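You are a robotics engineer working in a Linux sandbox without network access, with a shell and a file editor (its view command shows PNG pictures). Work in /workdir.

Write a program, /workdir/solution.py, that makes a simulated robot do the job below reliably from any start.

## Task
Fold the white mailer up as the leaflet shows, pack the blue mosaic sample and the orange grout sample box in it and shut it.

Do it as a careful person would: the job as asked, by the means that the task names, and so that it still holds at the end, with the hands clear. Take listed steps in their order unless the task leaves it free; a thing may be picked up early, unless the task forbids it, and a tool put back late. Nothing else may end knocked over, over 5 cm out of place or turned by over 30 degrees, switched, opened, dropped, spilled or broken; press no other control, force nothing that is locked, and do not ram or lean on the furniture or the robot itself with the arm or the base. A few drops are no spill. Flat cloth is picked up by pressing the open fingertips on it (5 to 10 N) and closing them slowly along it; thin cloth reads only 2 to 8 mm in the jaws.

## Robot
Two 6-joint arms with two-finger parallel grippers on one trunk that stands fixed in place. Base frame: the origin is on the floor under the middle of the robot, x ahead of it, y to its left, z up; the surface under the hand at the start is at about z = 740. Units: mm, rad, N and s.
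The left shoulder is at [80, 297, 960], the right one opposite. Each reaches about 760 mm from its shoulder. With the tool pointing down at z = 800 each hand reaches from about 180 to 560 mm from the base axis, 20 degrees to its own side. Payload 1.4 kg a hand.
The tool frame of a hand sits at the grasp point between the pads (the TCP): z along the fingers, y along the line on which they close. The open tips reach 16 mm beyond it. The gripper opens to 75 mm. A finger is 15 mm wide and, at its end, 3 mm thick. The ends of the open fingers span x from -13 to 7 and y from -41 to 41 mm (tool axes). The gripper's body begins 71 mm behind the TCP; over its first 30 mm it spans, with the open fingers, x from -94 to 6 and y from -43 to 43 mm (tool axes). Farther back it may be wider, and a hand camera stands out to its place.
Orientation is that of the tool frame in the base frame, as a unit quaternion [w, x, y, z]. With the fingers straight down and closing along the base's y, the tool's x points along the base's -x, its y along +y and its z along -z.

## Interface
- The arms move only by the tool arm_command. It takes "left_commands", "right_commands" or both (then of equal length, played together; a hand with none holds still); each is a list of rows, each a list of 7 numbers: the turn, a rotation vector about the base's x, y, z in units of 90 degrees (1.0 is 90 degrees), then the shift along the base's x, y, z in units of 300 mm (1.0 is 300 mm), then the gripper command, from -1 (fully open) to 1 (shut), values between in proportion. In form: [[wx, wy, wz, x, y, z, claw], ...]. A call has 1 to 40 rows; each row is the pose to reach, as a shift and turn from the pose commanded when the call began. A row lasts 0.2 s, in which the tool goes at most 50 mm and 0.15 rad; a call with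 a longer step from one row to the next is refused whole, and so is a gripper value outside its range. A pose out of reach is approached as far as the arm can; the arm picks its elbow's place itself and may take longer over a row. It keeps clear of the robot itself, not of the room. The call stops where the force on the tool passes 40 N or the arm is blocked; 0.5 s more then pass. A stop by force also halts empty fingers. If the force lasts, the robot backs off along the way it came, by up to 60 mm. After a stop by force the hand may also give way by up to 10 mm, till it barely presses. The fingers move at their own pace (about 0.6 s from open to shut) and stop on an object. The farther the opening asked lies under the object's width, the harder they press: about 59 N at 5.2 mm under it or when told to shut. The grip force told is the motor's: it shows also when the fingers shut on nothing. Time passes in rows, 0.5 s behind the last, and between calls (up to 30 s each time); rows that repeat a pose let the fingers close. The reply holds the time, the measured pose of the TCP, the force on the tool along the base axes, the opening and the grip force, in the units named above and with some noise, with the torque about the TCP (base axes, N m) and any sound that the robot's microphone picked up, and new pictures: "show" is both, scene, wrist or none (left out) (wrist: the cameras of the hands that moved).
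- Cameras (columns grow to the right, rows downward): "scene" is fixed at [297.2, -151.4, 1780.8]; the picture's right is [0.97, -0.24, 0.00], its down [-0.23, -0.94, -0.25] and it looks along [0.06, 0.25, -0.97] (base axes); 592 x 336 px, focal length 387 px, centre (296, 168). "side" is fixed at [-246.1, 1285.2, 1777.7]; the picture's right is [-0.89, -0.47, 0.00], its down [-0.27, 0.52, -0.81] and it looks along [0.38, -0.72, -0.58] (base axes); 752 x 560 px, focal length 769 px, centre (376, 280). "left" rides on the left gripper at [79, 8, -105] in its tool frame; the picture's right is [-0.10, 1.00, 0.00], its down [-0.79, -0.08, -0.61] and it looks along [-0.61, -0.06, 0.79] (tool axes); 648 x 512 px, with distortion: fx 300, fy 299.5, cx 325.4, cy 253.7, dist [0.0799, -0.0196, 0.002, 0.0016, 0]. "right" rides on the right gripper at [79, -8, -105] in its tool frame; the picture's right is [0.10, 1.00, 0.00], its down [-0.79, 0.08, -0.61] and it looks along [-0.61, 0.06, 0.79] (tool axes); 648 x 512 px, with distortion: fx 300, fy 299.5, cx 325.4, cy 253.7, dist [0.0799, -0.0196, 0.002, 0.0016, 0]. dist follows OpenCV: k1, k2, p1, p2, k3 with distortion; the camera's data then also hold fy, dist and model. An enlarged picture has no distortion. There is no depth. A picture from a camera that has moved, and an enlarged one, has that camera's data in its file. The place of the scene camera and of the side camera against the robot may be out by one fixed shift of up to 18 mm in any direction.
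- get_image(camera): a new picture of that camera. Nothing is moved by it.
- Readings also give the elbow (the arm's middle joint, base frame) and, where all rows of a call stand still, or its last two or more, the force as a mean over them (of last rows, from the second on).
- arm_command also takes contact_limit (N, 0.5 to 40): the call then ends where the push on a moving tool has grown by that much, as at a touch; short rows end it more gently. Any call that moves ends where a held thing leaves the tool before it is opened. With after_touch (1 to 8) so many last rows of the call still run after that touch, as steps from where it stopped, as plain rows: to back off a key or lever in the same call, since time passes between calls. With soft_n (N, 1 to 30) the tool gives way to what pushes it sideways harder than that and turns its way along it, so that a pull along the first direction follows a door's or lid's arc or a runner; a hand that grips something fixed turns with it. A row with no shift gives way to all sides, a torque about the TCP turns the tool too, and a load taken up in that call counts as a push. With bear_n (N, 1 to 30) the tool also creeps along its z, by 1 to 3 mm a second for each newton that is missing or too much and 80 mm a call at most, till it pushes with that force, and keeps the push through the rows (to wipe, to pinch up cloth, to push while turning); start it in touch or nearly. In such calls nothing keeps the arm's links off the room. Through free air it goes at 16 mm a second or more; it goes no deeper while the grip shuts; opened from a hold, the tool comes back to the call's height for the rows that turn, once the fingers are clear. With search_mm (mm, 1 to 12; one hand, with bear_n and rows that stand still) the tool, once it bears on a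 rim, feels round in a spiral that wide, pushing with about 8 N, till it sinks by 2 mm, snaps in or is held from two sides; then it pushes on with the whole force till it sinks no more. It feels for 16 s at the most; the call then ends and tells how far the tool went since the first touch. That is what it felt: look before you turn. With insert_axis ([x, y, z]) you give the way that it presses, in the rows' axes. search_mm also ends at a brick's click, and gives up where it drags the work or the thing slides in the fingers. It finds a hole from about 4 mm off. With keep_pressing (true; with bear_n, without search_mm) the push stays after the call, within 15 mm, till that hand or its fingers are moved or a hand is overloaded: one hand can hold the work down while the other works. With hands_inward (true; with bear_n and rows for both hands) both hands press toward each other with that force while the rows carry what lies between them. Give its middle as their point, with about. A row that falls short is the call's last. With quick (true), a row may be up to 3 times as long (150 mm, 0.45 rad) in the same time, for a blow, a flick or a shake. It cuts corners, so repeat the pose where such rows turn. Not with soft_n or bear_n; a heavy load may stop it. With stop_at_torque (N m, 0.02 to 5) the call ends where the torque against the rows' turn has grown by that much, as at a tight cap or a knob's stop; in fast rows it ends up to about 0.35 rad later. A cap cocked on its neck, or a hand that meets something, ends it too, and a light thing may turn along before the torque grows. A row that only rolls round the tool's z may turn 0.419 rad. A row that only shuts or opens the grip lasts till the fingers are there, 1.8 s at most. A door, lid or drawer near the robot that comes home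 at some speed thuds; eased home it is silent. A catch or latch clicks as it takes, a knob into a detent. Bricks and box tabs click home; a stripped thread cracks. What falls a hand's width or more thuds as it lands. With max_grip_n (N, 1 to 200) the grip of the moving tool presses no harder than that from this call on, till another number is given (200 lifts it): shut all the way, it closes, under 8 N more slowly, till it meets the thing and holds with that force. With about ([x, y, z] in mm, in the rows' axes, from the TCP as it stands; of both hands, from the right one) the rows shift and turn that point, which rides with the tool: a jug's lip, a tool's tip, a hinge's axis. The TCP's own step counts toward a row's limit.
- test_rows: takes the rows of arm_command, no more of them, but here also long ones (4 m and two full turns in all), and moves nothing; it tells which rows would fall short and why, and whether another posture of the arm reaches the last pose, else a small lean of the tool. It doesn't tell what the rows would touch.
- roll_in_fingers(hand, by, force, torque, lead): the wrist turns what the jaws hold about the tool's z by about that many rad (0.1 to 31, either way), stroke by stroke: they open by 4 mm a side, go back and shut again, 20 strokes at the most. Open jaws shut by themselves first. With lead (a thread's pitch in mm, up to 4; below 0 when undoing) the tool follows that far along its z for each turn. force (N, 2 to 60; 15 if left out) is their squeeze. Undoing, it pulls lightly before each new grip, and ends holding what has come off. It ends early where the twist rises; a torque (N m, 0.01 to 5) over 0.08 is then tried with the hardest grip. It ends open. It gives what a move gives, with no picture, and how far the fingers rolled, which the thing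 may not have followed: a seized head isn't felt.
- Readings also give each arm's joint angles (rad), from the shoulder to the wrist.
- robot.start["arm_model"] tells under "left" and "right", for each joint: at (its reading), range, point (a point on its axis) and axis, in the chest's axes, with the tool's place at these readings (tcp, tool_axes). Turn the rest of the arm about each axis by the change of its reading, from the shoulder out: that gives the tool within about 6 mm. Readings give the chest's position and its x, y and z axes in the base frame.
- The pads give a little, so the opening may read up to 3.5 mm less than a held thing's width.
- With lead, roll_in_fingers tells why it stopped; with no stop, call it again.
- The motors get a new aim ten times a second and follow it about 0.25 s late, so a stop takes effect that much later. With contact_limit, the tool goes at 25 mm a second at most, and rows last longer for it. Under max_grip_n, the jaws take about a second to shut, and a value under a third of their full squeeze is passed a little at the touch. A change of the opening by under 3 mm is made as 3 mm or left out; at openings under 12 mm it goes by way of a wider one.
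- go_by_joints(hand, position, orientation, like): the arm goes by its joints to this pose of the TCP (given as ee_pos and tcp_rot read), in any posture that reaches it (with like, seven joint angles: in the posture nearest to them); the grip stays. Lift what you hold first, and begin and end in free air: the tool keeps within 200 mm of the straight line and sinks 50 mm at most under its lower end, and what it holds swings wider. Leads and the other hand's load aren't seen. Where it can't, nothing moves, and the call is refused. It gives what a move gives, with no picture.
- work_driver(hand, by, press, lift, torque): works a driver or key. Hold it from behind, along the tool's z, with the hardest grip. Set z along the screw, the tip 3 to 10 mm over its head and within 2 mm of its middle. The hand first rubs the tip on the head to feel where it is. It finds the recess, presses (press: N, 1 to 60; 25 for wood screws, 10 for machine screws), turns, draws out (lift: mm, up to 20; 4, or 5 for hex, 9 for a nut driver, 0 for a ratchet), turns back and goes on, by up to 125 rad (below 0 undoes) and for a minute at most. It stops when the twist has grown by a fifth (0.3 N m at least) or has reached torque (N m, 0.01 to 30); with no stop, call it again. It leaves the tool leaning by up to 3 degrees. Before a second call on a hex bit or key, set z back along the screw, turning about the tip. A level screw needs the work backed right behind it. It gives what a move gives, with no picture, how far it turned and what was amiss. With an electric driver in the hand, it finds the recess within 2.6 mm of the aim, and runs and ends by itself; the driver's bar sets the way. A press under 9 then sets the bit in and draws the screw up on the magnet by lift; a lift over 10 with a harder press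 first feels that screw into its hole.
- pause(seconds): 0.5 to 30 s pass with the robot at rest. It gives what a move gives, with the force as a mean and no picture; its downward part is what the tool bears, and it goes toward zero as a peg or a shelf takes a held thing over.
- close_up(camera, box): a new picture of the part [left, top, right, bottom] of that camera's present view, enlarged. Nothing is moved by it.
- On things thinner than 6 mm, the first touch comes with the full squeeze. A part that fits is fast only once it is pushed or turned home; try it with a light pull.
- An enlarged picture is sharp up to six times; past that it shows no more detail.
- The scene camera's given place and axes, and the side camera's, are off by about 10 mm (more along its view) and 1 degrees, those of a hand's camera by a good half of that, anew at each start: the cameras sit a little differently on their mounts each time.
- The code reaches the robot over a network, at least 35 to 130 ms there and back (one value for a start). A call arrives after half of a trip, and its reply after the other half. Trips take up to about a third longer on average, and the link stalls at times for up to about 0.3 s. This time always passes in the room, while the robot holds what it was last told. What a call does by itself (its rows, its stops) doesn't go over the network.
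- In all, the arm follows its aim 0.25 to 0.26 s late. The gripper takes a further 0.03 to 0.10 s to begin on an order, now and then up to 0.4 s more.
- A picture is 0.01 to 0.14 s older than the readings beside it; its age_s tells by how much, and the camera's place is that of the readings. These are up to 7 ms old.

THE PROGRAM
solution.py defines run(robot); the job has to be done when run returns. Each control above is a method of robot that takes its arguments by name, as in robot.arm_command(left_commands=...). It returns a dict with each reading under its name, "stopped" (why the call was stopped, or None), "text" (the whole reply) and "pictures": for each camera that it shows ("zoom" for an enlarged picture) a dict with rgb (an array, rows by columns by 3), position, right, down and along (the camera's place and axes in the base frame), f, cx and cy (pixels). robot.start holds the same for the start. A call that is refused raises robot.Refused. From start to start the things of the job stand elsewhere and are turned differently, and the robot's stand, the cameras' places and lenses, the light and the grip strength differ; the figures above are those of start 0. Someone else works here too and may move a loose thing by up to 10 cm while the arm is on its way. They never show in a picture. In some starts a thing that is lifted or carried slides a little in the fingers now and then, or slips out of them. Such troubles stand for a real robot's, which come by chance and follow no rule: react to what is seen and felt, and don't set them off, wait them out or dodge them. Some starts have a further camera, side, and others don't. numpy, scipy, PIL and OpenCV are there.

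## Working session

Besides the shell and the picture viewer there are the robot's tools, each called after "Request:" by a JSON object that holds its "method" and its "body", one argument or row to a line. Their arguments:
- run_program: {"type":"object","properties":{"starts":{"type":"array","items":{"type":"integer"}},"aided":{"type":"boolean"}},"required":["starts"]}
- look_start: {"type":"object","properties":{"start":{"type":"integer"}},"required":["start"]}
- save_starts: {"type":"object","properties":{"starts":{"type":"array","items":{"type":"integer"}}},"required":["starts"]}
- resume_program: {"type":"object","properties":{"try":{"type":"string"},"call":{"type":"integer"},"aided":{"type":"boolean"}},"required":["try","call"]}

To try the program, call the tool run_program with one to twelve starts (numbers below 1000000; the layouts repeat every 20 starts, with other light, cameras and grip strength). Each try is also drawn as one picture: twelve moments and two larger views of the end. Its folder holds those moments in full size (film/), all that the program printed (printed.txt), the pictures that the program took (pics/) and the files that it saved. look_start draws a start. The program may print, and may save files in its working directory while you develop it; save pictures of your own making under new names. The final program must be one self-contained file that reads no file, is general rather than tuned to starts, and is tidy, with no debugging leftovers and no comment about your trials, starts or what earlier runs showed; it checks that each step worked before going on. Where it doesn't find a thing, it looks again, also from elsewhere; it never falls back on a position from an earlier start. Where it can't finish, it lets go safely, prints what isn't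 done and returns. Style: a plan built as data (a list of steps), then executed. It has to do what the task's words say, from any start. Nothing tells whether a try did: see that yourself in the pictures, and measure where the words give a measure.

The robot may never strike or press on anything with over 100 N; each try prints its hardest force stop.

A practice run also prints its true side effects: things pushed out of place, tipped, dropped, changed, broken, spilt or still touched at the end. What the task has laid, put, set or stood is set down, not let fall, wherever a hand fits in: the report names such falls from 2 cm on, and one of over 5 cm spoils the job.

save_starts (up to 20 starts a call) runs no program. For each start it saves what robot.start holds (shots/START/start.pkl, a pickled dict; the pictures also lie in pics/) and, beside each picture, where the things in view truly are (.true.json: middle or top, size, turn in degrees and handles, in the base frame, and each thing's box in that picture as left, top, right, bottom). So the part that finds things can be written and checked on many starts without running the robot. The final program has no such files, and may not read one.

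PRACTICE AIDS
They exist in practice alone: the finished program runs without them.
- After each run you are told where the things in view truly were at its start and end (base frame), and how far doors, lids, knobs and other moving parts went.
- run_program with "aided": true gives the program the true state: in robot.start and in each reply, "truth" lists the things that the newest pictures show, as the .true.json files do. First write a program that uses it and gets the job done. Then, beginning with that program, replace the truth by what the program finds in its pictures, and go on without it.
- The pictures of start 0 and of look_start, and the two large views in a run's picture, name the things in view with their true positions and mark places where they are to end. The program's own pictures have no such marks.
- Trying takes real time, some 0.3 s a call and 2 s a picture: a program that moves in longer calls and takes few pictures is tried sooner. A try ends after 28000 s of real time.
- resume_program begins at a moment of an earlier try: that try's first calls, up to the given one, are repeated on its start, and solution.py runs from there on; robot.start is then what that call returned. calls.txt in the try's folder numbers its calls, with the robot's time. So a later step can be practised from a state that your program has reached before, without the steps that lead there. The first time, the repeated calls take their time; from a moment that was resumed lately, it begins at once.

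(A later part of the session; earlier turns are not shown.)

View /tmp/m.png

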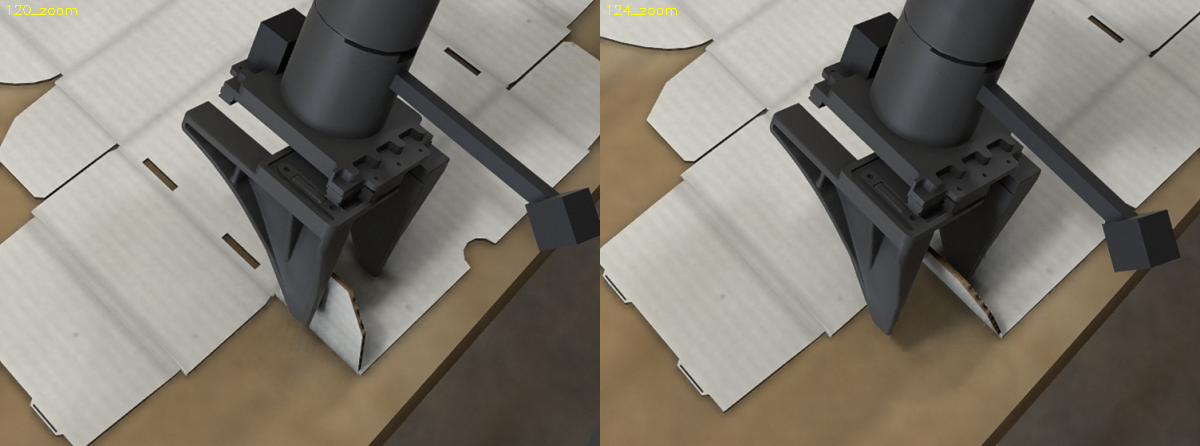

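```bash
cd /workdir; ls; ls dev; wc -l dev/*.py
```

```text
__pycache__
dev
pics
runs
shots
solution.py
start0
summ.py
an1.py
an10.py
an2.py
an3.py
an4.py
an5.py
an6.py
an7.py
an8.py
an9.py
base.py
box.py
cal.pkl
calib.py
core.py
dbg.py
draw.py
dry.py
e1.py
e10.py
e11.py
e12.py
e13.py
e14.py
e15.py
e16.py
e2.py
e3.py
e4.py
e5.py
e6.py
e7.py
e8.py
e9.py
kin.py
last.sh
lg.py
mk.sh
mont.py
ortho.py
pin.py
rig.py
vis.py
vis0.py
   24 dev/an1.py
    4 dev/an10.py
   25 dev/an2.py
   37 dev/an3.py
   24 dev/an4.py
   36 dev/an5.py
   13 dev/an6.py
   55 dev/an7.py
   14 dev/an8.py
   20 dev/an9.py
  104 dev/base.py
   91 dev/box.py
  123 dev/calib.py
  123 dev/core.py
   84 dev/dbg.py
   21 dev/draw.py
   29 dev/dry.py
   22 dev/e1.py
   35 dev/e10.py
   18 dev/e11.py
   26 dev/e12.py
   29 dev/e13.py
   39 dev/e14.py
   21 dev/e15.py
   20 dev/e16.py
   23 dev/e2.py
   26 dev/e3.py
   20 dev/e4.py
   21 dev/e5.py
   19 dev/e6.py
   17 dev/e7.py
   25 dev/e8.py
   17 dev/e9.py
   24 dev/kin.py
    7 dev/lg.py
   12 dev/mont.py
   14 dev/ortho.py
   35 dev/pin.py
  207 dev/rig.py
   28 dev/vis.py
   45 dev/vis0.py
 1577 total
```

```bash
cd /workdir/dev; cat core.py; cat rig.py
```

```text
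import math
import numpy as np
import cv2
from scipy.ndimage import map_coordinates
from scipy.optimize import least_squares
from scipy.spatial.transform import Rotation

# ---------------------------------------------------------------- geometry

def vec(*a):
    return np.array(a, float)


def unit(v):
    v = np.asarray(v, float)
    return v / np.linalg.norm(v)


def cross(a, b):
    return vec(a[1] * b[2] - a[2] * b[1], a[2] * b[0] - a[0] * b[2], a[0] * b[1] - a[1] * b[0])


def rot(w):
    return cv2.Rodrigues(np.asarray(w, float))[0]


def rotvec(R):
    return Rotation.from_matrix(R).as_rotvec()


def rx(deg):
    return rot([math.radians(deg), 0, 0])


def ry(deg):
    return rot([0, math.radians(deg), 0])


def rz(deg):
    return rot([0, 0, math.radians(deg)])


def sind(deg):
    return math.sin(math.radians(deg))


def cosd(deg):
    return math.cos(math.radians(deg))


def frame(z, x):
    """Tool axes with the fingers along z and the camera's side toward x."""
    z = unit(z)
    x = unit(np.asarray(x, float) - z * np.dot(x, z))
    return np.column_stack([x, cross(z, x), z])


# ---------------------------------------------------------------- the arms

TIP = 16.0
SHOULDER = {"left": vec(60, 300, 960), "right": vec(60, -300, 960)}
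Q_MIN = vec(-2.58, -1.535, 0.40, -1.535, -1.535, -2.059)
Q_MAX = vec(2.58, 2.059, 3.054, 1.535, 1.535, 2.059)
FLANGE = np.array([[0, 0, 1.0], [0, 1, 0], [-1, 0, 0]])
STIFFNESS = vec(80, 80, 80, 10, 10, 10)
DEAD_BAND = vec(0.0045, 0.014, 0.011, 0.009, 0.009, 0.007)
SAG = vec(0, -0.003, 0, -0.002, -0.001, 0)


def chain(side, q):
    """Fingertip, tool axes, and each joint's point and axis."""
    R = rot([0, 0, q[0]])
    across = R[:, 1]
    shoulder = SHOULDER[side] + 20 * R[:, 0]
    elbow = shoulder + R @ rot([0, q[1], 0]) @ vec(0, 0, 264)
    wrist = elbow + R @ rot([0, q[1] + q[2] - math.pi / 2, 0]) @ vec(245, 0, 60)
    R = R @ rot([0, q[1] + q[2] + q[3] - math.pi / 2, 0])
    centre, yaw_axis = wrist + 74 * R[:, 0], R[:, 2]
    R = R @ rot([0, 0, q[4]]) @ rot([q[5], 0, 0]) @ FLANGE
    points = np.array([SHOULDER[side], shoulder, elbow, wrist, centre, centre])
    axes = np.array([vec(0, 0, 1), across, across, across, yaw_axis, R[:, 2]])
    return centre + R @ vec(44, 0, 166.3 + TIP), R, points, axes


def solve(side, tip, R):
    """Joint angles that put the fingertip there, or None."""
    w = tip - R @ vec(44, 0, 166.3 + TIP) - SHOULDER[side]
    q1 = math.atan2(w[1], w[0])
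    local = rot([0, 0, -q1]) @ R
    q5 = math.asin(np.clip(local[1, 2], -1, 1))
    pitch = math.atan2(-local[2, 2], local[0, 2])
    r, h = math.hypot(w[0], w[1]) - 20 - 74 * math.cos(pitch), w[2] + 74 * math.sin(pitch)
    fore = math.hypot(245, 60)
    c = (r * r + h * h - 264 ** 2 - fore ** 2) / (2 * 264 * fore)
    if abs(c) > 1:
        return None
    bend = math.acos(c)
    q2 = math.atan2(r, h) - math.atan2(fore * math.sin(bend), 264 + fore * math.cos(bend))
    q3 = bend + math.atan2(60, 245)
    q4 = (pitch - q2 - q3 + 1.5 * math.pi) % (2 * math.pi) - math.pi
    roll = (rot([0, pitch, 0]) @ rot([0, 0, q5])).T @ local @ FLANGE.T
    return vec(q1, q2, q3, q4, q5, math.atan2(roll[2, 1], roll[1, 1]))


def slack(q):
    """How far (rad) a posture is from the nearest joint limit."""
    return -9.0 if q is None else min((q - Q_MIN).min(), (Q_MAX - q).min())


def jacobian(side, q):
    tip, _, points, axes = chain(side, q)
    return np.vstack([np.cross(axes, tip - points).T, axes.T])


def gravity_torque(side, q):
    tip, R, P, A = chain(side, q)
    centres = np.array([(P[1] + P[2]) / 2, (P[2] + P[3]) / 2, (P[3] + P[4]) / 2, P[4], tip + R @ vec(-40, 0, -100)])
    weights = vec(1.47, 0.98, 0.47, 0.4, 0.72) * 9.81e-3
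    torque = np.zeros(6)
    for j in range(1, 6):
        arm = weights[j - 1:] @ (centres[j - 1:] - P[j])
        torque[j] = arm[0] * A[j][1] - arm[1] * A[j][0]
    return torque


# ---------------------------------------------------------------- the hands

TABLE = 740.0
SHUT, OPEN = 1.0, -1.0
ERROR_PRIOR = vec(*[0] * 12, 0.6e-3, 1e-3, 10e-3, 3e-3, 0, 0, 0, 0, -0.006)
ERROR_SIGMA = vec(0.02, 0.02, 0.02, 0.05, 0.05, 0.06, 6, 6, 6, 0.008, 0.008, 0.008,
                  0.5e-3, 1e-3, 3e-3, 3e-3, 2, 2, 1.5, 0.003, 0.003)
PLAY = vec(0.0025, 0.0006, 0, 0, 0.0012, 0.001)


def claw_for(gap):
    return 1 - 2 * gap / 75


def rows_between(side, q0, q1):
    """How many rows a straight way in the joints needs."""
    fastest = 0
    poses = [chain(side, q0 + (q1 - q0) * t)[:2] for t in np.linspace(0, 1, 9 if np.abs(q1 - q0).max() > 0.1 else 2)]
    for (p0, R0), (p1, R1) in zip(poses, poses[1:]):
        shift = np.linalg.norm(p1 - p0 - TIP * (R1 - R0)[:, 2])
        fastest = max(fastest, shift / 44, np.linalg.norm(rotvec(R1 @ R0.T)) / 0.135)
    return max(1, math.ceil(fastest * (len(poses) - 1)))


class Hand:
    """One arm: its readings, what it was last told, and how its readings err."""

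    def __init__(self, side, start):
        self.side = side
        self.error = ERROR_PRIOR.copy()
        self.read(start)
        self.aim = self.q.copy()
        self.way = np.zeros(6)
        self.claw = float(np.clip(claw_for(self.gap), -1, 1))
        self.push = np.zeros(6)
        self.goal = self.pose()
        pic, (tip, R, _, _) = start["pictures"][side], chain(side, self.q)
        self.mount = R.T @ (pic["position"] - tip), R.T @ axes_of(pic)

    def read(self, reply):
        j, s = reply[self.side + "_joint angles"], (-1 if self.side == "left" else 1)
        q = vec(s * j[0], j[1], j[3], j[4], -s * (j[5] - math.pi / 2), s * j[6])
        self.q = q
        self.gap = reply[self.side + "_finger_gap"]
        self.grip = reply[self.side + "_grip_force"]
        self.force = np.array(reply[self.side + "_ft_force"], float)

    def drift(self, q, error):
        return error[:6] + vec(0, *error[12:16], 0) * gravity_torque(self.side, q)

    def model(self, q, lean, error):
        """True fingertip pose for these motor angles."""
        tip, R, _, _ = chain(self.side, q + self.drift(q, error) - PLAY * lean)
        tilt, foot = rot([*error[19:21], 0]), SHOULDER[self.side]
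        return foot + error[16:19] + tilt @ (tip - foot), tilt @ R

    def lean(self):
        return np.tanh((self.aim - self.q) / 0.003)

    def pose(self):
        return self.model(self.q, self.lean(), self.error)

    def felt(self):
        """The force with which the fingertip pushes, as the joints' lag shows it."""
        A = jacobian(self.side, self.q)[:3].T / 1000 / (STIFFNESS * DEAD_BAND)[:, None]
        return np.linalg.solve(A.T @ A + 0.01 * np.eye(3), A.T @ ((self.aim - self.q - SAG) / DEAD_BAND))

    def lens(self, error):
        return self.mount[0] + error[6:9], rot(error[9:12]) @ self.mount[1]

    def camera(self):
        (tip, R), (p, C) = self.pose(), self.lens(self.error)
        return tip + R @ p, R @ C

    def posture(self, tip, R):
        """Motor angles for a true fingertip pose, or None."""
        tilt, foot = rot([*self.error[19:21], 0]), SHOULDER[self.side]
        q = solve(self.side, foot + tilt.T @ (tip - foot - self.error[16:19]), tilt.T @ R)
        return None if q is None else q - self.drift(q, self.error)


class Trouble(Exception):
    pass


class Rig:
    """Both hands, moved along true fingertip paths in spite of soft, sticky joints."""

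    def __init__(self, robot):
        self.robot = robot
        self.reply = robot.start
        self.hands = {side: Hand(side, robot.start) for side in SHOULDER}
        self.views = {k: v for k, v in robot.start["pictures"].items() if k not in SHOULDER}

    def call(self, name, **args):
        self.reply = getattr(self.robot, name)(**args)
        if "left_ee_pos" in self.reply:
            for hand in self.hands.values():
                hand.read(self.reply)
        return self.reply

    def send(self, aims, **options):
        """Plays lists of (joint aim, claw), one list for each moving hand."""
        count = max(len(a) for a in aims.values())
        aims = {s: a + [a[-1]] * (count - len(a)) for s, a in aims.items()}
        steps = {s: [] for s in aims}
        last = {s: self.hands[s].aim for s in aims}
        for k in range(count):
            parts = max(rows_between(s, last[s], a[k][0]) for s, a in aims.items())
            for s, a in aims.items():
                steps[s] += [(last[s] + (a[k][0] - last[s]) * (i + 1) / parts, a[k][1]) for i in range(parts)]
                last[s] = a[k][0]
        total = len(next(iter(steps.values())))
        for first in range(0, total, 40):
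            args = {}
            for s, a in steps.items():
                p0, R0, _, _ = chain(s, self.hands[s].aim)
                rows = []
                for q, claw in a[first:first + 40]:
                    p, R, _, _ = chain(s, q)
                    shift = p - p0 - TIP * (R - R0)[:, 2]
                    rows.append([*map(float, rotvec(R @ R0.T) / (math.pi / 2)), *map(float, shift / 300), float(claw)])
                args[s + "_commands"] = rows
            if first + 40 >= total:
                args.update(options)
            reply = self.call("arm_command", **args)
            halted = reply["stopped"] or "short" in reply["text"]
            for s, a in steps.items():
                hand = self.hands[s]
                hand.aim, hand.claw = a[first:first + 40][-1]
                if halted:
                    hand.aim = hand.q.copy()
                    hand.goal, hand.push = hand.pose(), np.zeros(6)
            if halted:
                raise Trouble("the arm was stopped: " + str(reply["stopped"] or reply["text"]))

    def aims_along(self, side, stops, step=30.0, turn=7.0):
        """Joint aims through stops (tip, axes, claw, push); None keeps the last value."""
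        hand = self.hands[side]
        (tip0, R0), claw, push0 = hand.goal, hand.claw, np.r_[hand.push, 0, 0, 0][:6]
        q0, out = hand.q, []
        for stop in stops:
            tip, R, new_claw, push = [a if a is not None else b for a, b in zip([*stop, None, None, None], (tip0, R0, claw, push0))]
            claw, push, w = new_claw, np.r_[push, 0, 0, 0][:6], rotvec(R @ R0.T)
            n = max(1, math.ceil(np.linalg.norm(tip - tip0) / step), math.ceil(math.degrees(np.linalg.norm(w)) / turn),
                    math.ceil(np.linalg.norm((push - push0)[:3]) / 4))
            for t in np.arange(1, n + 1) / n:
                q = hand.posture(tip0 + t * (tip - tip0), rot(t * w) @ R0)
                if slack(q) < 0:
                    raise Trouble("the %s hand cannot reach %s" % (side, np.round(tip)))
                hand.way = np.clip(hand.way + (q - q0) / 0.0015, -1, 1)
                load = jacobian(side, q).T @ (push0 + t * (push - push0)) / 1000
                out.append((np.clip(q + SAG + (DEAD_BAND + PLAY) * hand.way + load / STIFFNESS, Q_MIN, Q_MAX), claw))
                q0 = q
            tip0, R0, push0 = tip, R, push
        hand.goal, hand.push = (tip0, R0), push0
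        return out

    def move(self, paths, step=30.0, turn=7.0, rest=1, **options):
        aims = {s: self.aims_along(s, stops, step, turn) for s, stops in paths.items()}
        self.send({s: a + [a[-1]] * rest for s, a in aims.items()}, **options)

    def swing(self, postures, claw=None, **options):
        """Goes by the joints, in free air."""
        aims = {}
        for s, q in postures.items():
            hand = self.hands[s]
            hand.way = np.clip((q - hand.q) / 0.0015, -1, 1)
            aims[s] = [(q + SAG + DEAD_BAND * hand.way, hand.claw if claw is None else claw)] * 3
            hand.goal, hand.push = hand.model(q, hand.way, hand.error), np.zeros(6)
        self.send(aims, **options)

    def settle(self, *sides, within=1.2, tries=3):
        """Trims the aim of free hands till their tips stand at the goal."""
        for _ in range(tries):
            aims = {}
            for s in sides:
                hand = self.hands[s]
                if np.linalg.norm(hand.pose()[0] - hand.goal[0]) < within:
                    continue
                miss = hand.posture(*hand.goal) - hand.posture(*hand.pose())
                way = np.sign(miss) * (np.abs(miss) * np.linalg.norm(jacobian(s, hand.q)[:3], axis=0) > 0.4)
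                lead = way * np.maximum(way * (hand.aim - hand.q), 0.8 * DEAD_BAND + way * SAG)
                hand.way = np.where(way == 0, hand.way, way)
                aims[s] = [(np.clip(np.where(way == 0, hand.aim, hand.q + miss + lead), Q_MIN, Q_MAX), hand.claw)] * 2
            if not aims:
                return
            self.send(aims)

    def anchor(self, side):
        """Takes the place where the hand stands as its goal."""
        hand = self.hands[side]
        hand.goal, hand.way = hand.pose(), np.zeros(6)

    def touch(self, side, way, far, force=5.0, step=1.5):
        """Feels along way till the tip meets something; returns whether it did."""
        hand = self.hands[side]
        start, R = hand.goal
        for k in range(1, int(far / step) + 1):
            before = hand.pose()[0]
            self.move({side: [(start + way * step * k, R)]}, rest=0)
            if k > 1 and hand.felt() @ way > force and (hand.pose()[0] - before) @ way < 0.5 * step:
                self.anchor(side)
                return True
        return False
```

```bash
cd /workdir/dev; cat vis.py; cat calib.py; cat dbg.py; cat pin.py; cat mk.sh; cat last.sh
```

```text
# ---------------------------------------------------------------- cameras

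def axes_of(pic):
    return Rotation.from_matrix(np.column_stack([pic["right"], pic["down"], pic["along"]])).as_matrix()


def project(pic, Q):
    """Pixels of points given in the camera's frame."""
    z = np.maximum(Q[..., 2], 1e-3)
    x, y = Q[..., 0] / z, Q[..., 1] / z
    if "dist" in pic:
        k1, k2, p1, p2, k3 = pic["dist"]
        r2 = np.minimum(x * x + y * y, 2.5)
        d = 1 + k1 * r2 + k2 * r2 ** 2 + k3 * r2 ** 3
        x, y = x * d + 2 * p1 * x * y + p2 * (r2 + 2 * x * x), y * d + p1 * (r2 + 2 * y * y) + 2 * p2 * x * y
    return np.stack([pic["cx"] + pic["f"] * x, pic["cy"] + pic.get("fy", pic["f"]) * y], -1)


def rays(pic, uv):
    K = np.array([[pic["f"], 0, pic["cx"]], [0, pic.get("fy", pic["f"]), pic["cy"]], [0, 0, 1.0]])
    xy = cv2.undistortPoints(np.asarray(uv, float).reshape(-1, 1, 2), K, np.array(pic.get("dist", [0] * 5), float))
    return np.column_stack([xy.reshape(-1, 2), np.ones(len(xy))])


def sample(image, uv, order=1):
    return map_coordinates(image, [uv[..., 1] - 0.5, uv[..., 0] - 0.5], order=order, mode="nearest")


# ---------------------------------------------------------------- the flat blank as a calibration target

OUTLINE = [
    [(-126.7, 11), (-126.7, 100)], [(-124.5, 100), (-122.5, 135)], [(-122, 135), (-110, 159.5), (-70, 159.5)],
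    [(-65.5, 160), (-65.5, 166.5)], [(-61.7, 168), (-58.2, 233.6), (-46, 233.6)], [(-21, 233.6), (21, 233.6)],
    [(46, 233.6), (58.2, 233.6), (61.7, 168)], [(65.5, 166.5), (65.5, 160)],
    [(70, 159.6), (110.2, 159.6), (122.5, 135)], [(123, 135), (125, 100)],
    [(131, 97.5), (135.2, 109.5), (147.5, 122.6), (165.8, 136.3), (183, 146), (227.5, 146), (245, 92)],
    [(254, 87.5), (290, 87.5)], [(309.5, 67), (309.5, 0)],
    [(46.8, 99), (20.5, 99), (20.5, 94.6), (46.8, 94.6), (46.8, 99)],
    [(-20.5, 99), (-46.8, 99), (-46.8, 94.6), (-20.5, 94.6), (-20.5, 99)]]
APEXES = np.array([[5.5, -38.7, -0.5], [5.5, 38.7, -0.5]])


def outline_points():
    points, normals = [], []
    for line in OUTLINE:
        for a, b in zip(np.array(line, float), np.array(line[1:], float)):
            length = np.linalg.norm(b - a)
            t = (b - a) / length
            for s in np.arange(1.5, length - 1.2, 3):
                for m in (1, -1):
                    points.append([a[0] + s * t[0], m * (a[1] + s * t[1]), 3])
                    normals.append([-t[1], m * t[0], 0])
    return np.array(points), np.array(normals)


def fit_blank(pic, p, C, reaches=(34, 24, 14, 8, 4, 3)):
    """Refines a camera's pose (p, C) in the blank's frame; returns it with the count of matched edge points."""
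    P, N = outline_points()
    blue = cv2.GaussianBlur(pic["rgb"][..., 2].astype(np.float32), (0, 0), 0.7)
    dark = (cv2.GaussianBlur(pic["rgb"].max(2), (0, 0), 1.5) < 60).astype(np.uint8)
    dark = cv2.dilate(cv2.morphologyEx(dark, cv2.MORPH_OPEN, np.ones((9, 9))), np.ones((11, 11)))
    size = vec(*blue.shape[::-1])
    index = np.arange(len(P))
    for reach in reaches:
        uv = project(pic, (P - p) @ C)
        along = project(pic, (P + np.cross(N, [0, 0, 0.5]) - p) @ C) - uv
        n = along[:, ::-1] * [1, -1] / (np.linalg.norm(along, axis=1)[:, None] + 1e-9)
        n *= np.sign(((project(pic, (P + 0.5 * N - p) @ C) - uv) * n).sum(1))[:, None]
        s = np.arange(-reach - 1, reach + 1.01, 0.5)
        line = uv[:, None] + s[None, :, None] * n[:, None]
        profile = sample(blue, line)
        fall = (profile[:, :-2] - profile[:, 2:]) * (1 - sample(dark, line, 0)[:, 1:-1])
        k = np.clip(np.argmax(fall * (1 - 0.5 * (s[1:-1] / reach) ** 2), 1), 1, fall.shape[1] - 2)
        a, b, c = fall[index, k - 1], fall[index, k], fall[index, k + 1]
        found = uv + n * (s[1:-1][k] + 0.5 * np.clip(0.5 * (a - c) / np.minimum(a - 2 * b + c, -1e-3), -1, 1))[:, None]
        seen = ((P - p) @ C[:, 2] > 30) & (uv > 4).all(1) & (uv < size - 4).all(1) & (b > 6)

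        def miss(x):
            return ((project(pic, (P - p - x[:3]) @ rot(x[3:] / 200) @ C) - found) * n).sum(1)

        for _ in range(4):
            r = miss(np.zeros(6))
            J = np.column_stack([(miss(e) - r) / 1e-3 for e in np.eye(6) * 1e-3])
            w = seen / (1 + (r / max(0.5, reach / 6)) ** 2) ** 2
            information = J.T @ (J * w[:, None])
            x = -np.linalg.solve(information + 0.01 * np.eye(6), J.T @ (w * r))
            p, C = p + x[:3], rot(x[3:] / 200) @ C
    good = seen & (np.abs(r) < 1.2)
    return p, C, information, good.sum(), good.sum() / max(seen.sum(), 1)


def find_apexes(pics):
    """Pixels of the two open fingertips, from pictures with changing backgrounds."""
    steady = np.percentile([pic["rgb"][..., 2] for pic in pics], 85, axis=0).astype(np.float32)
    out = []
    for a, b in ((170, 328), (328, 490)):
        part = steady[150:300, a:b]
        level = (np.percentile(part[-25:], 5) + np.median(part[:30])) / 2
        big = cv2.resize(part, None, fx=8, fy=8, interpolation=cv2.INTER_CUBIC)
        _, labels, stats, _ = cv2.connectedComponentsWithStats((big < level).astype(np.uint8))
        v, u = np.nonzero(labels == 1 + np.argmax(stats[1:, 4]))
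        out.append((a + (u[v < v.min() + 8].mean() + 0.5) / 8, 150 + v.min() / 8))
    return np.array(out)


def adjust(rig, shots, place):
    """Fits both arms' errors and the blank's place (x, y, heading) to the shots."""
    sides, n = list(shots), len(ERROR_PRIOR)
    apexes = {s: find_apexes([shot["pic"] for shot in shots[s]]) for s in sides if len(shots[s]) >= 3}

    def misfit(x, side):
        hand, error = rig.hands[side], ERROR_PRIOR + x[:n] * ERROR_SIGMA
        origin, B = vec(place[0] + x[n], place[1] + x[n + 1], TABLE), rz(place[2] + x[n + 2] / 4)
        lens_p, lens_C = hand.lens(error)
        out = [x[:n]]
        for shot in shots[side]:
            tip, R = hand.model(shot["q"], shot["lean"], error)
            E = B.T @ R @ lens_C @ shot["C"].T
            out.append(shot["weight"] @ vec(*(B.T @ (tip + R @ lens_p - origin) - shot["p"]), 200 * E[2, 1], 200 * E[0, 2], 200 * E[1, 0]))
        if side in apexes:
            out.append(3 * (project(shots[side][0]["pic"], (APEXES - lens_p) @ lens_C) - apexes[side]).ravel())
        return np.concatenate(out)

    x = np.concatenate([(rig.hands[s].error - ERROR_PRIOR) / ERROR_SIGMA for s in sides] + [np.zeros(3)])
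    for _ in range(4):
        H, g = np.diag([0.0] * (len(x) - 3) + [0.003] * 3), np.zeros(len(x))
        for k, s in enumerate(sides):
            own = np.r_[k * n:k * n + n, len(x) - 3:len(x)]
            r = misfit(x[own], s)
            J = np.column_stack([(misfit(x[own] + e, s) - r) / 1e-3 for e in np.eye(n + 3) * 1e-3])
            w = np.ones(len(r))
            w[n:] = 1 / np.sqrt(1 + (r[n:] / 2) ** 2)
            H[np.ix_(own, own)] += J.T @ (J * w[:, None])
            g[own] += J.T @ (w * r)
        x -= np.linalg.solve(H, g)
    for k, s in enumerate(sides):
        rig.hands[s].error = ERROR_PRIOR + x[k * n:k * n + n] * ERROR_SIGMA
        rig.hands[s].misfit = np.sqrt(np.mean(misfit(np.r_[x[k * n:k * n + n], x[-3:]], s)[n:] ** 2))
    return place + x[-3:] * [1, 1, 0.25]


def shot_of(hand, pic, place):
    origin, B = vec(place[0], place[1], TABLE), rz(place[2])
    p, C = hand.camera()
    p, C, information, count, share = fit_blank(pic, B.T @ (p - origin), B.T @ C)
    if count < 100 or share < 0.6:
        return None
    spread = np.linalg.inv(information + 1e-4 * np.eye(6)) * 2 + np.diag([0.6] * 3 + [0.4] * 3) ** 2
    return dict(pic=pic, q=hand.q.copy(), lean=hand.lean(), p=p, C=C, weight=np.linalg.cholesky(np.linalg.inv(spread)).T)


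import pickle, base64, zlib
np.set_printoptions(precision=1,suppress=True,linewidth=170)
import builtins
def print(*a,**k):
    with open('out.txt','a') as f: builtins.print(*a,file=f)
DOWN=np.diag([-1.,1,-1])
PARK={'left':vec(0.7,0,1.6,1.3,0,0),'right':vec(-0.7,0,1.6,1.3,0,0)}
class Dev(Rig):
    n=0
    def call(s,name,**a):
        r=Rig.call(s,name,**a); s.n+=1
        if name=='arm_command':
            odd=[l for l in r['text'].split('\n') if not l.startswith(('left_','right_','t:','chest','left joints','right joints'))]
            if odd: print('TEXT',s.n,odd)
        return r
    def send(s,aims,**o):
        try: Rig.send(s,aims,**o)
        finally: s.log.append({'n':s.n,**{h:(x.q.copy(),x.aim.copy(),x.force.copy(),s.reply.get(h+'_torque')) for h,x in s.hands.items()}})
    @property
    def O(s): return vec(s.place[0],s.place[1],TABLE)
    @property
    def B(s): return rz(s.place[2])
    def at(s,P,R=None,claw=None,push=None):
        return (None if P is None else s.O+s.B@vec(*P),None if R is None else s.B@R,claw,None if push is None else (np.reshape(push,(-1,3))@s.B.T).ravel())
    def tip(s,h): return s.B.T@(s.hands[h].pose()[0]-s.O)
    def go(s,h,*stops,**kw): s.move({h:stops},**kw)
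    def rep(s,h,tag=''):
        x=s.hands[h]; p,R=x.pose(); print(s.n,tag,h[0],'tip',s.tip(h),'err',s.B.T@(p-x.goal[0]),'rot',np.degrees(s.B.T@rotvec(R@x.goal[1].T)),'F',s.B.T@x.felt(),'gap',x.gap)
    def zoom(s,cam,P,mm):
        c=s.views[cam]; Q=(s.O+s.B@vec(*P)-c['position'])@axes_of(c); u,v=project(c,Q); H,W=c['shape'][:2]; b=min(H/2,c['f']*mm/Q[2]/2); a=b*W/H
        u=np.clip(u,a,W-a); v=np.clip(v,b,H-b)
        return s.call('close_up',camera=cam,box=[int(u-a),int(v-b),int(u+a),int(v+b)])
    def ang(s,tag='',P=(0,0,30),mm=330,cams=('side',),adopt=False):
        T={}
        for cam in cams: T.update({t['name']:t for t in s.zoom(cam,P,mm).get('truth',[])})
        m=T.get('white mailer'); o=[]
        for n,t in T.items():
            if 'now' in t and abs(t['now'])>.9: o.append(''.join(w[0] for w in n.split()[2:]).upper()+'=%.0f'%t['now'])
        s.now={''.join(w[0] for w in n.split()[2:]).upper():t['now'] for n,t in T.items() if 'now' in t}
        if m:
            d=vec(*m['centre'][:2],m['yaw']+90)
            if not hasattr(s,'bias'): s.bias=s.place-d
            if adopt: s.place=d+s.bias
        print(s.n,tag,'box',(d+s.bias-s.place,m['centre'][2],m['tilt']) if m else None,' '.join(sorted(o)))
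    def save(s,tag):
        d={k:v for k,v in s.__dict__.items() if k not in('robot','reply','hands')}; d['hands']={h:dict(x.__dict__) for h,x in s.hands.items()}
        pickle.dump(d,open('state_%s.pkl'%tag,'wb')); print('SAVED',tag,'call',s.n)
def dev(robot):
    if 'STATE' in globals():
        g=Dev.__new__(Dev); d=pickle.loads(zlib.decompress(base64.b64decode(STATE))); g.__dict__.update(d); g.robot=robot; g.reply=robot.start; g.log=[]
        for h,v in d['hands'].items():
            x=Hand.__new__(Hand); x.__dict__.update(v); g.hands[h]=x
        return g
    g=Dev(robot); g.log=[]
    g.views={k:{**{a:b for a,b in v.items() if a!='rgb'},'shape':v['rgb'].shape} for k,v in g.views.items()}
    m={t['name']:t for t in robot.start['truth']}['white mailer']; g.place=vec(*m['centre'][:2],m['yaw']+90)
    rng=np.random.default_rng(1); shots={h:[] for h in SHOULDER}
    for h,o in (('left','right'),('right','left')):
        g.swing({o:PARK[o]},OPEN); x=g.hands[h]
        while len(shots[h])<8:
            p=g.O+g.B@vec(rng.uniform(-90,90),rng.uniform(-130,130),rng.uniform(60,120))
            R=rz(np.degrees(np.arctan2(*(p-SHOULDER[h])[1::-1])))@ry(rng.uniform(-40,25))@rx(rng.uniform(-35,35))@rz(rng.uniform(-100,100))@DOWN
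            q=x.posture(p,R)
            if slack(q)<0.1: continue
            cam=p+R@vec(79,0,-121); al=R@vec(-0.61,0,0.79)
            if al[2]>-0.65: continue
            hit=g.B.T@(cam+al*(740-cam[2])/al[2]-g.O)
            if abs(hit[1])>150 or not -90<hit[0]<200: continue
            pa=np.array([chain(h,x.q+(q-x.q)*t)[0] for t in np.linspace(0,1,12)])
            if pa[:,2].min()<790 or pa[:,0].max()>600: continue
            g.swing({h:q},OPEN,show='wrist'); sh=shot_of(x,g.reply['pictures'][h],g.place)
            if sh: shots[h].append(sh); g.place=adjust(g,{k:v for k,v in shots.items() if v},g.place)
            else: print('no fit')
        print(h,x.misfit,x.error[:6]*1e3,x.error[6:9],g.place)
    g.swing({'right':PARK['right']}); g.ang('start'); g.save('cal')
    return g
def run(robot):
    g=dev(robot)
    try: exp(g)
    except Exception as e:
        import traceback; print(traceback.format_exc()[-700:])
    pickle.dump(g.log,open('log.pkl','wb'))
DN=vec(0,0,-1); UP=-DN
class Pinch:
    def __init__(s,g,side,H,u,b,tau,flip,key):
        s.g,s.side,s.H,s.u,s.b,s.tau,s.flip,s.key=g,side,vec(*H),vec(*u),b,tau,flip,key; s.x=g.hands[side]; s.h=cross(s.u,UP)
    def ax(s,a): return s.u*cosd(a)+UP*sind(a)
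    def R(s,a):
        z=(s.u*sind(a)-UP*cosd(a))*cosd(s.tau)+s.h*sind(s.tau); return frame(z,cross(s.ax(a),z)*s.flip)
    def at(s,out,z,a,gap,claw=None,ni=None,no=0,L=0):
        c=s.ax(a); P=s.H+s.u*out+UP*z; push=None
        if ni is not None:
            fi,fo=DN*ni,DN*no-s.u*L; push=np.r_[fi+fo,cross(c*gap/2,fo-fi)]
        return s.g.at(P+c*gap/2,s.R(a),None if claw is None else claw_for(claw),push)
    def go(s,*st,**k): s.g.go(s.side,*st,**k)
    def tips(s):
        y=s.g.B.T@s.x.pose()[1][:,1]; y*=np.sign(y@(s.u+UP*.3)); p=s.g.tip(s.side)-s.H
        f=lambda v:vec(v@s.u,v[2])
        return f(p+y*s.x.gap/2),f(p-y*s.x.gap/2),np.degrees(np.arcsin(y[2]))
    def rep(s,t):
        o,i,a=s.tips(); F=s.g.B.T@s.x.felt(); print(s.g.n,t,'outer',o,'inner',i,'tilt %.1f'%a,'gap',s.x.gap,'grip',s.x.grip,'F',vec(F@s.u,F[2]))
    def ang(s,t=''): s.g.ang(t,P=s.H+UP*20,mm=260); return s.g.now.get(s.key,20)
    def first(s,top=33,N=26,L=7,S=11):
        g,x=s.g,s.x; A=-2.5; c=s.b+6.5
        g.swing({s.side:x.posture(*s.at(-3,70,A,c)[:2])},claw_for(c))
        s.go(s.at(-3,12,A,c)); g.settle(s.side); g.touch(s.side,DN,15,4); s.rep('touch')
        o,z=s.tips()[1]
        s.go(s.at(o,z,A,c,ni=N-3,no=3,L=2)); s.rep('press')
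        while x.grip<2 and c>s.b-6:
            c-=3.2; s.go(s.at(o,z,A,x.gap-2,claw=c,ni=N-2,no=2,L=2),rest=2); s.rep('close')
        s.go(s.at(s.tips()[1][0],z,A,x.gap,ni=N-2,no=2,L=L))
        if x.grip<S-2: c-=3.2; s.go(g.at(None,claw=claw_for(c)),rest=2); s.rep('close')
        o=s.tips()[1][0]
        for a in range(3,top+1,5):
            s.go(s.at(o,z-1,a,x.gap,ni=N+2,no=-3,L=L),turn=1.7); s.rep('a%d'%a)
            if x.grip<2: break
        s.ang('top'); s.z=z
#!/bin/bash
# mk.sh exp.py [state.pkl]
cd /workdir/dev; cat core.py vis.py rig.py calib.py $EXTRA dbg.py $1 > /workdir/solution.py
if [ -n "$2" ]; then python3 -c "
import sys,base64,zlib,pickle
b=open('$2','rb').read(); print('resume at call',pickle.loads(b)['n'],file=sys.stderr); print('STATE=%r'%base64.b64encode(zlib.compress(b)))" >> /workdir/solution.py; fi
python3 -m py_compile /workdir/solution.py
#!/bin/bash
ls -d /workdir/runs/* | sort | tail -1
```

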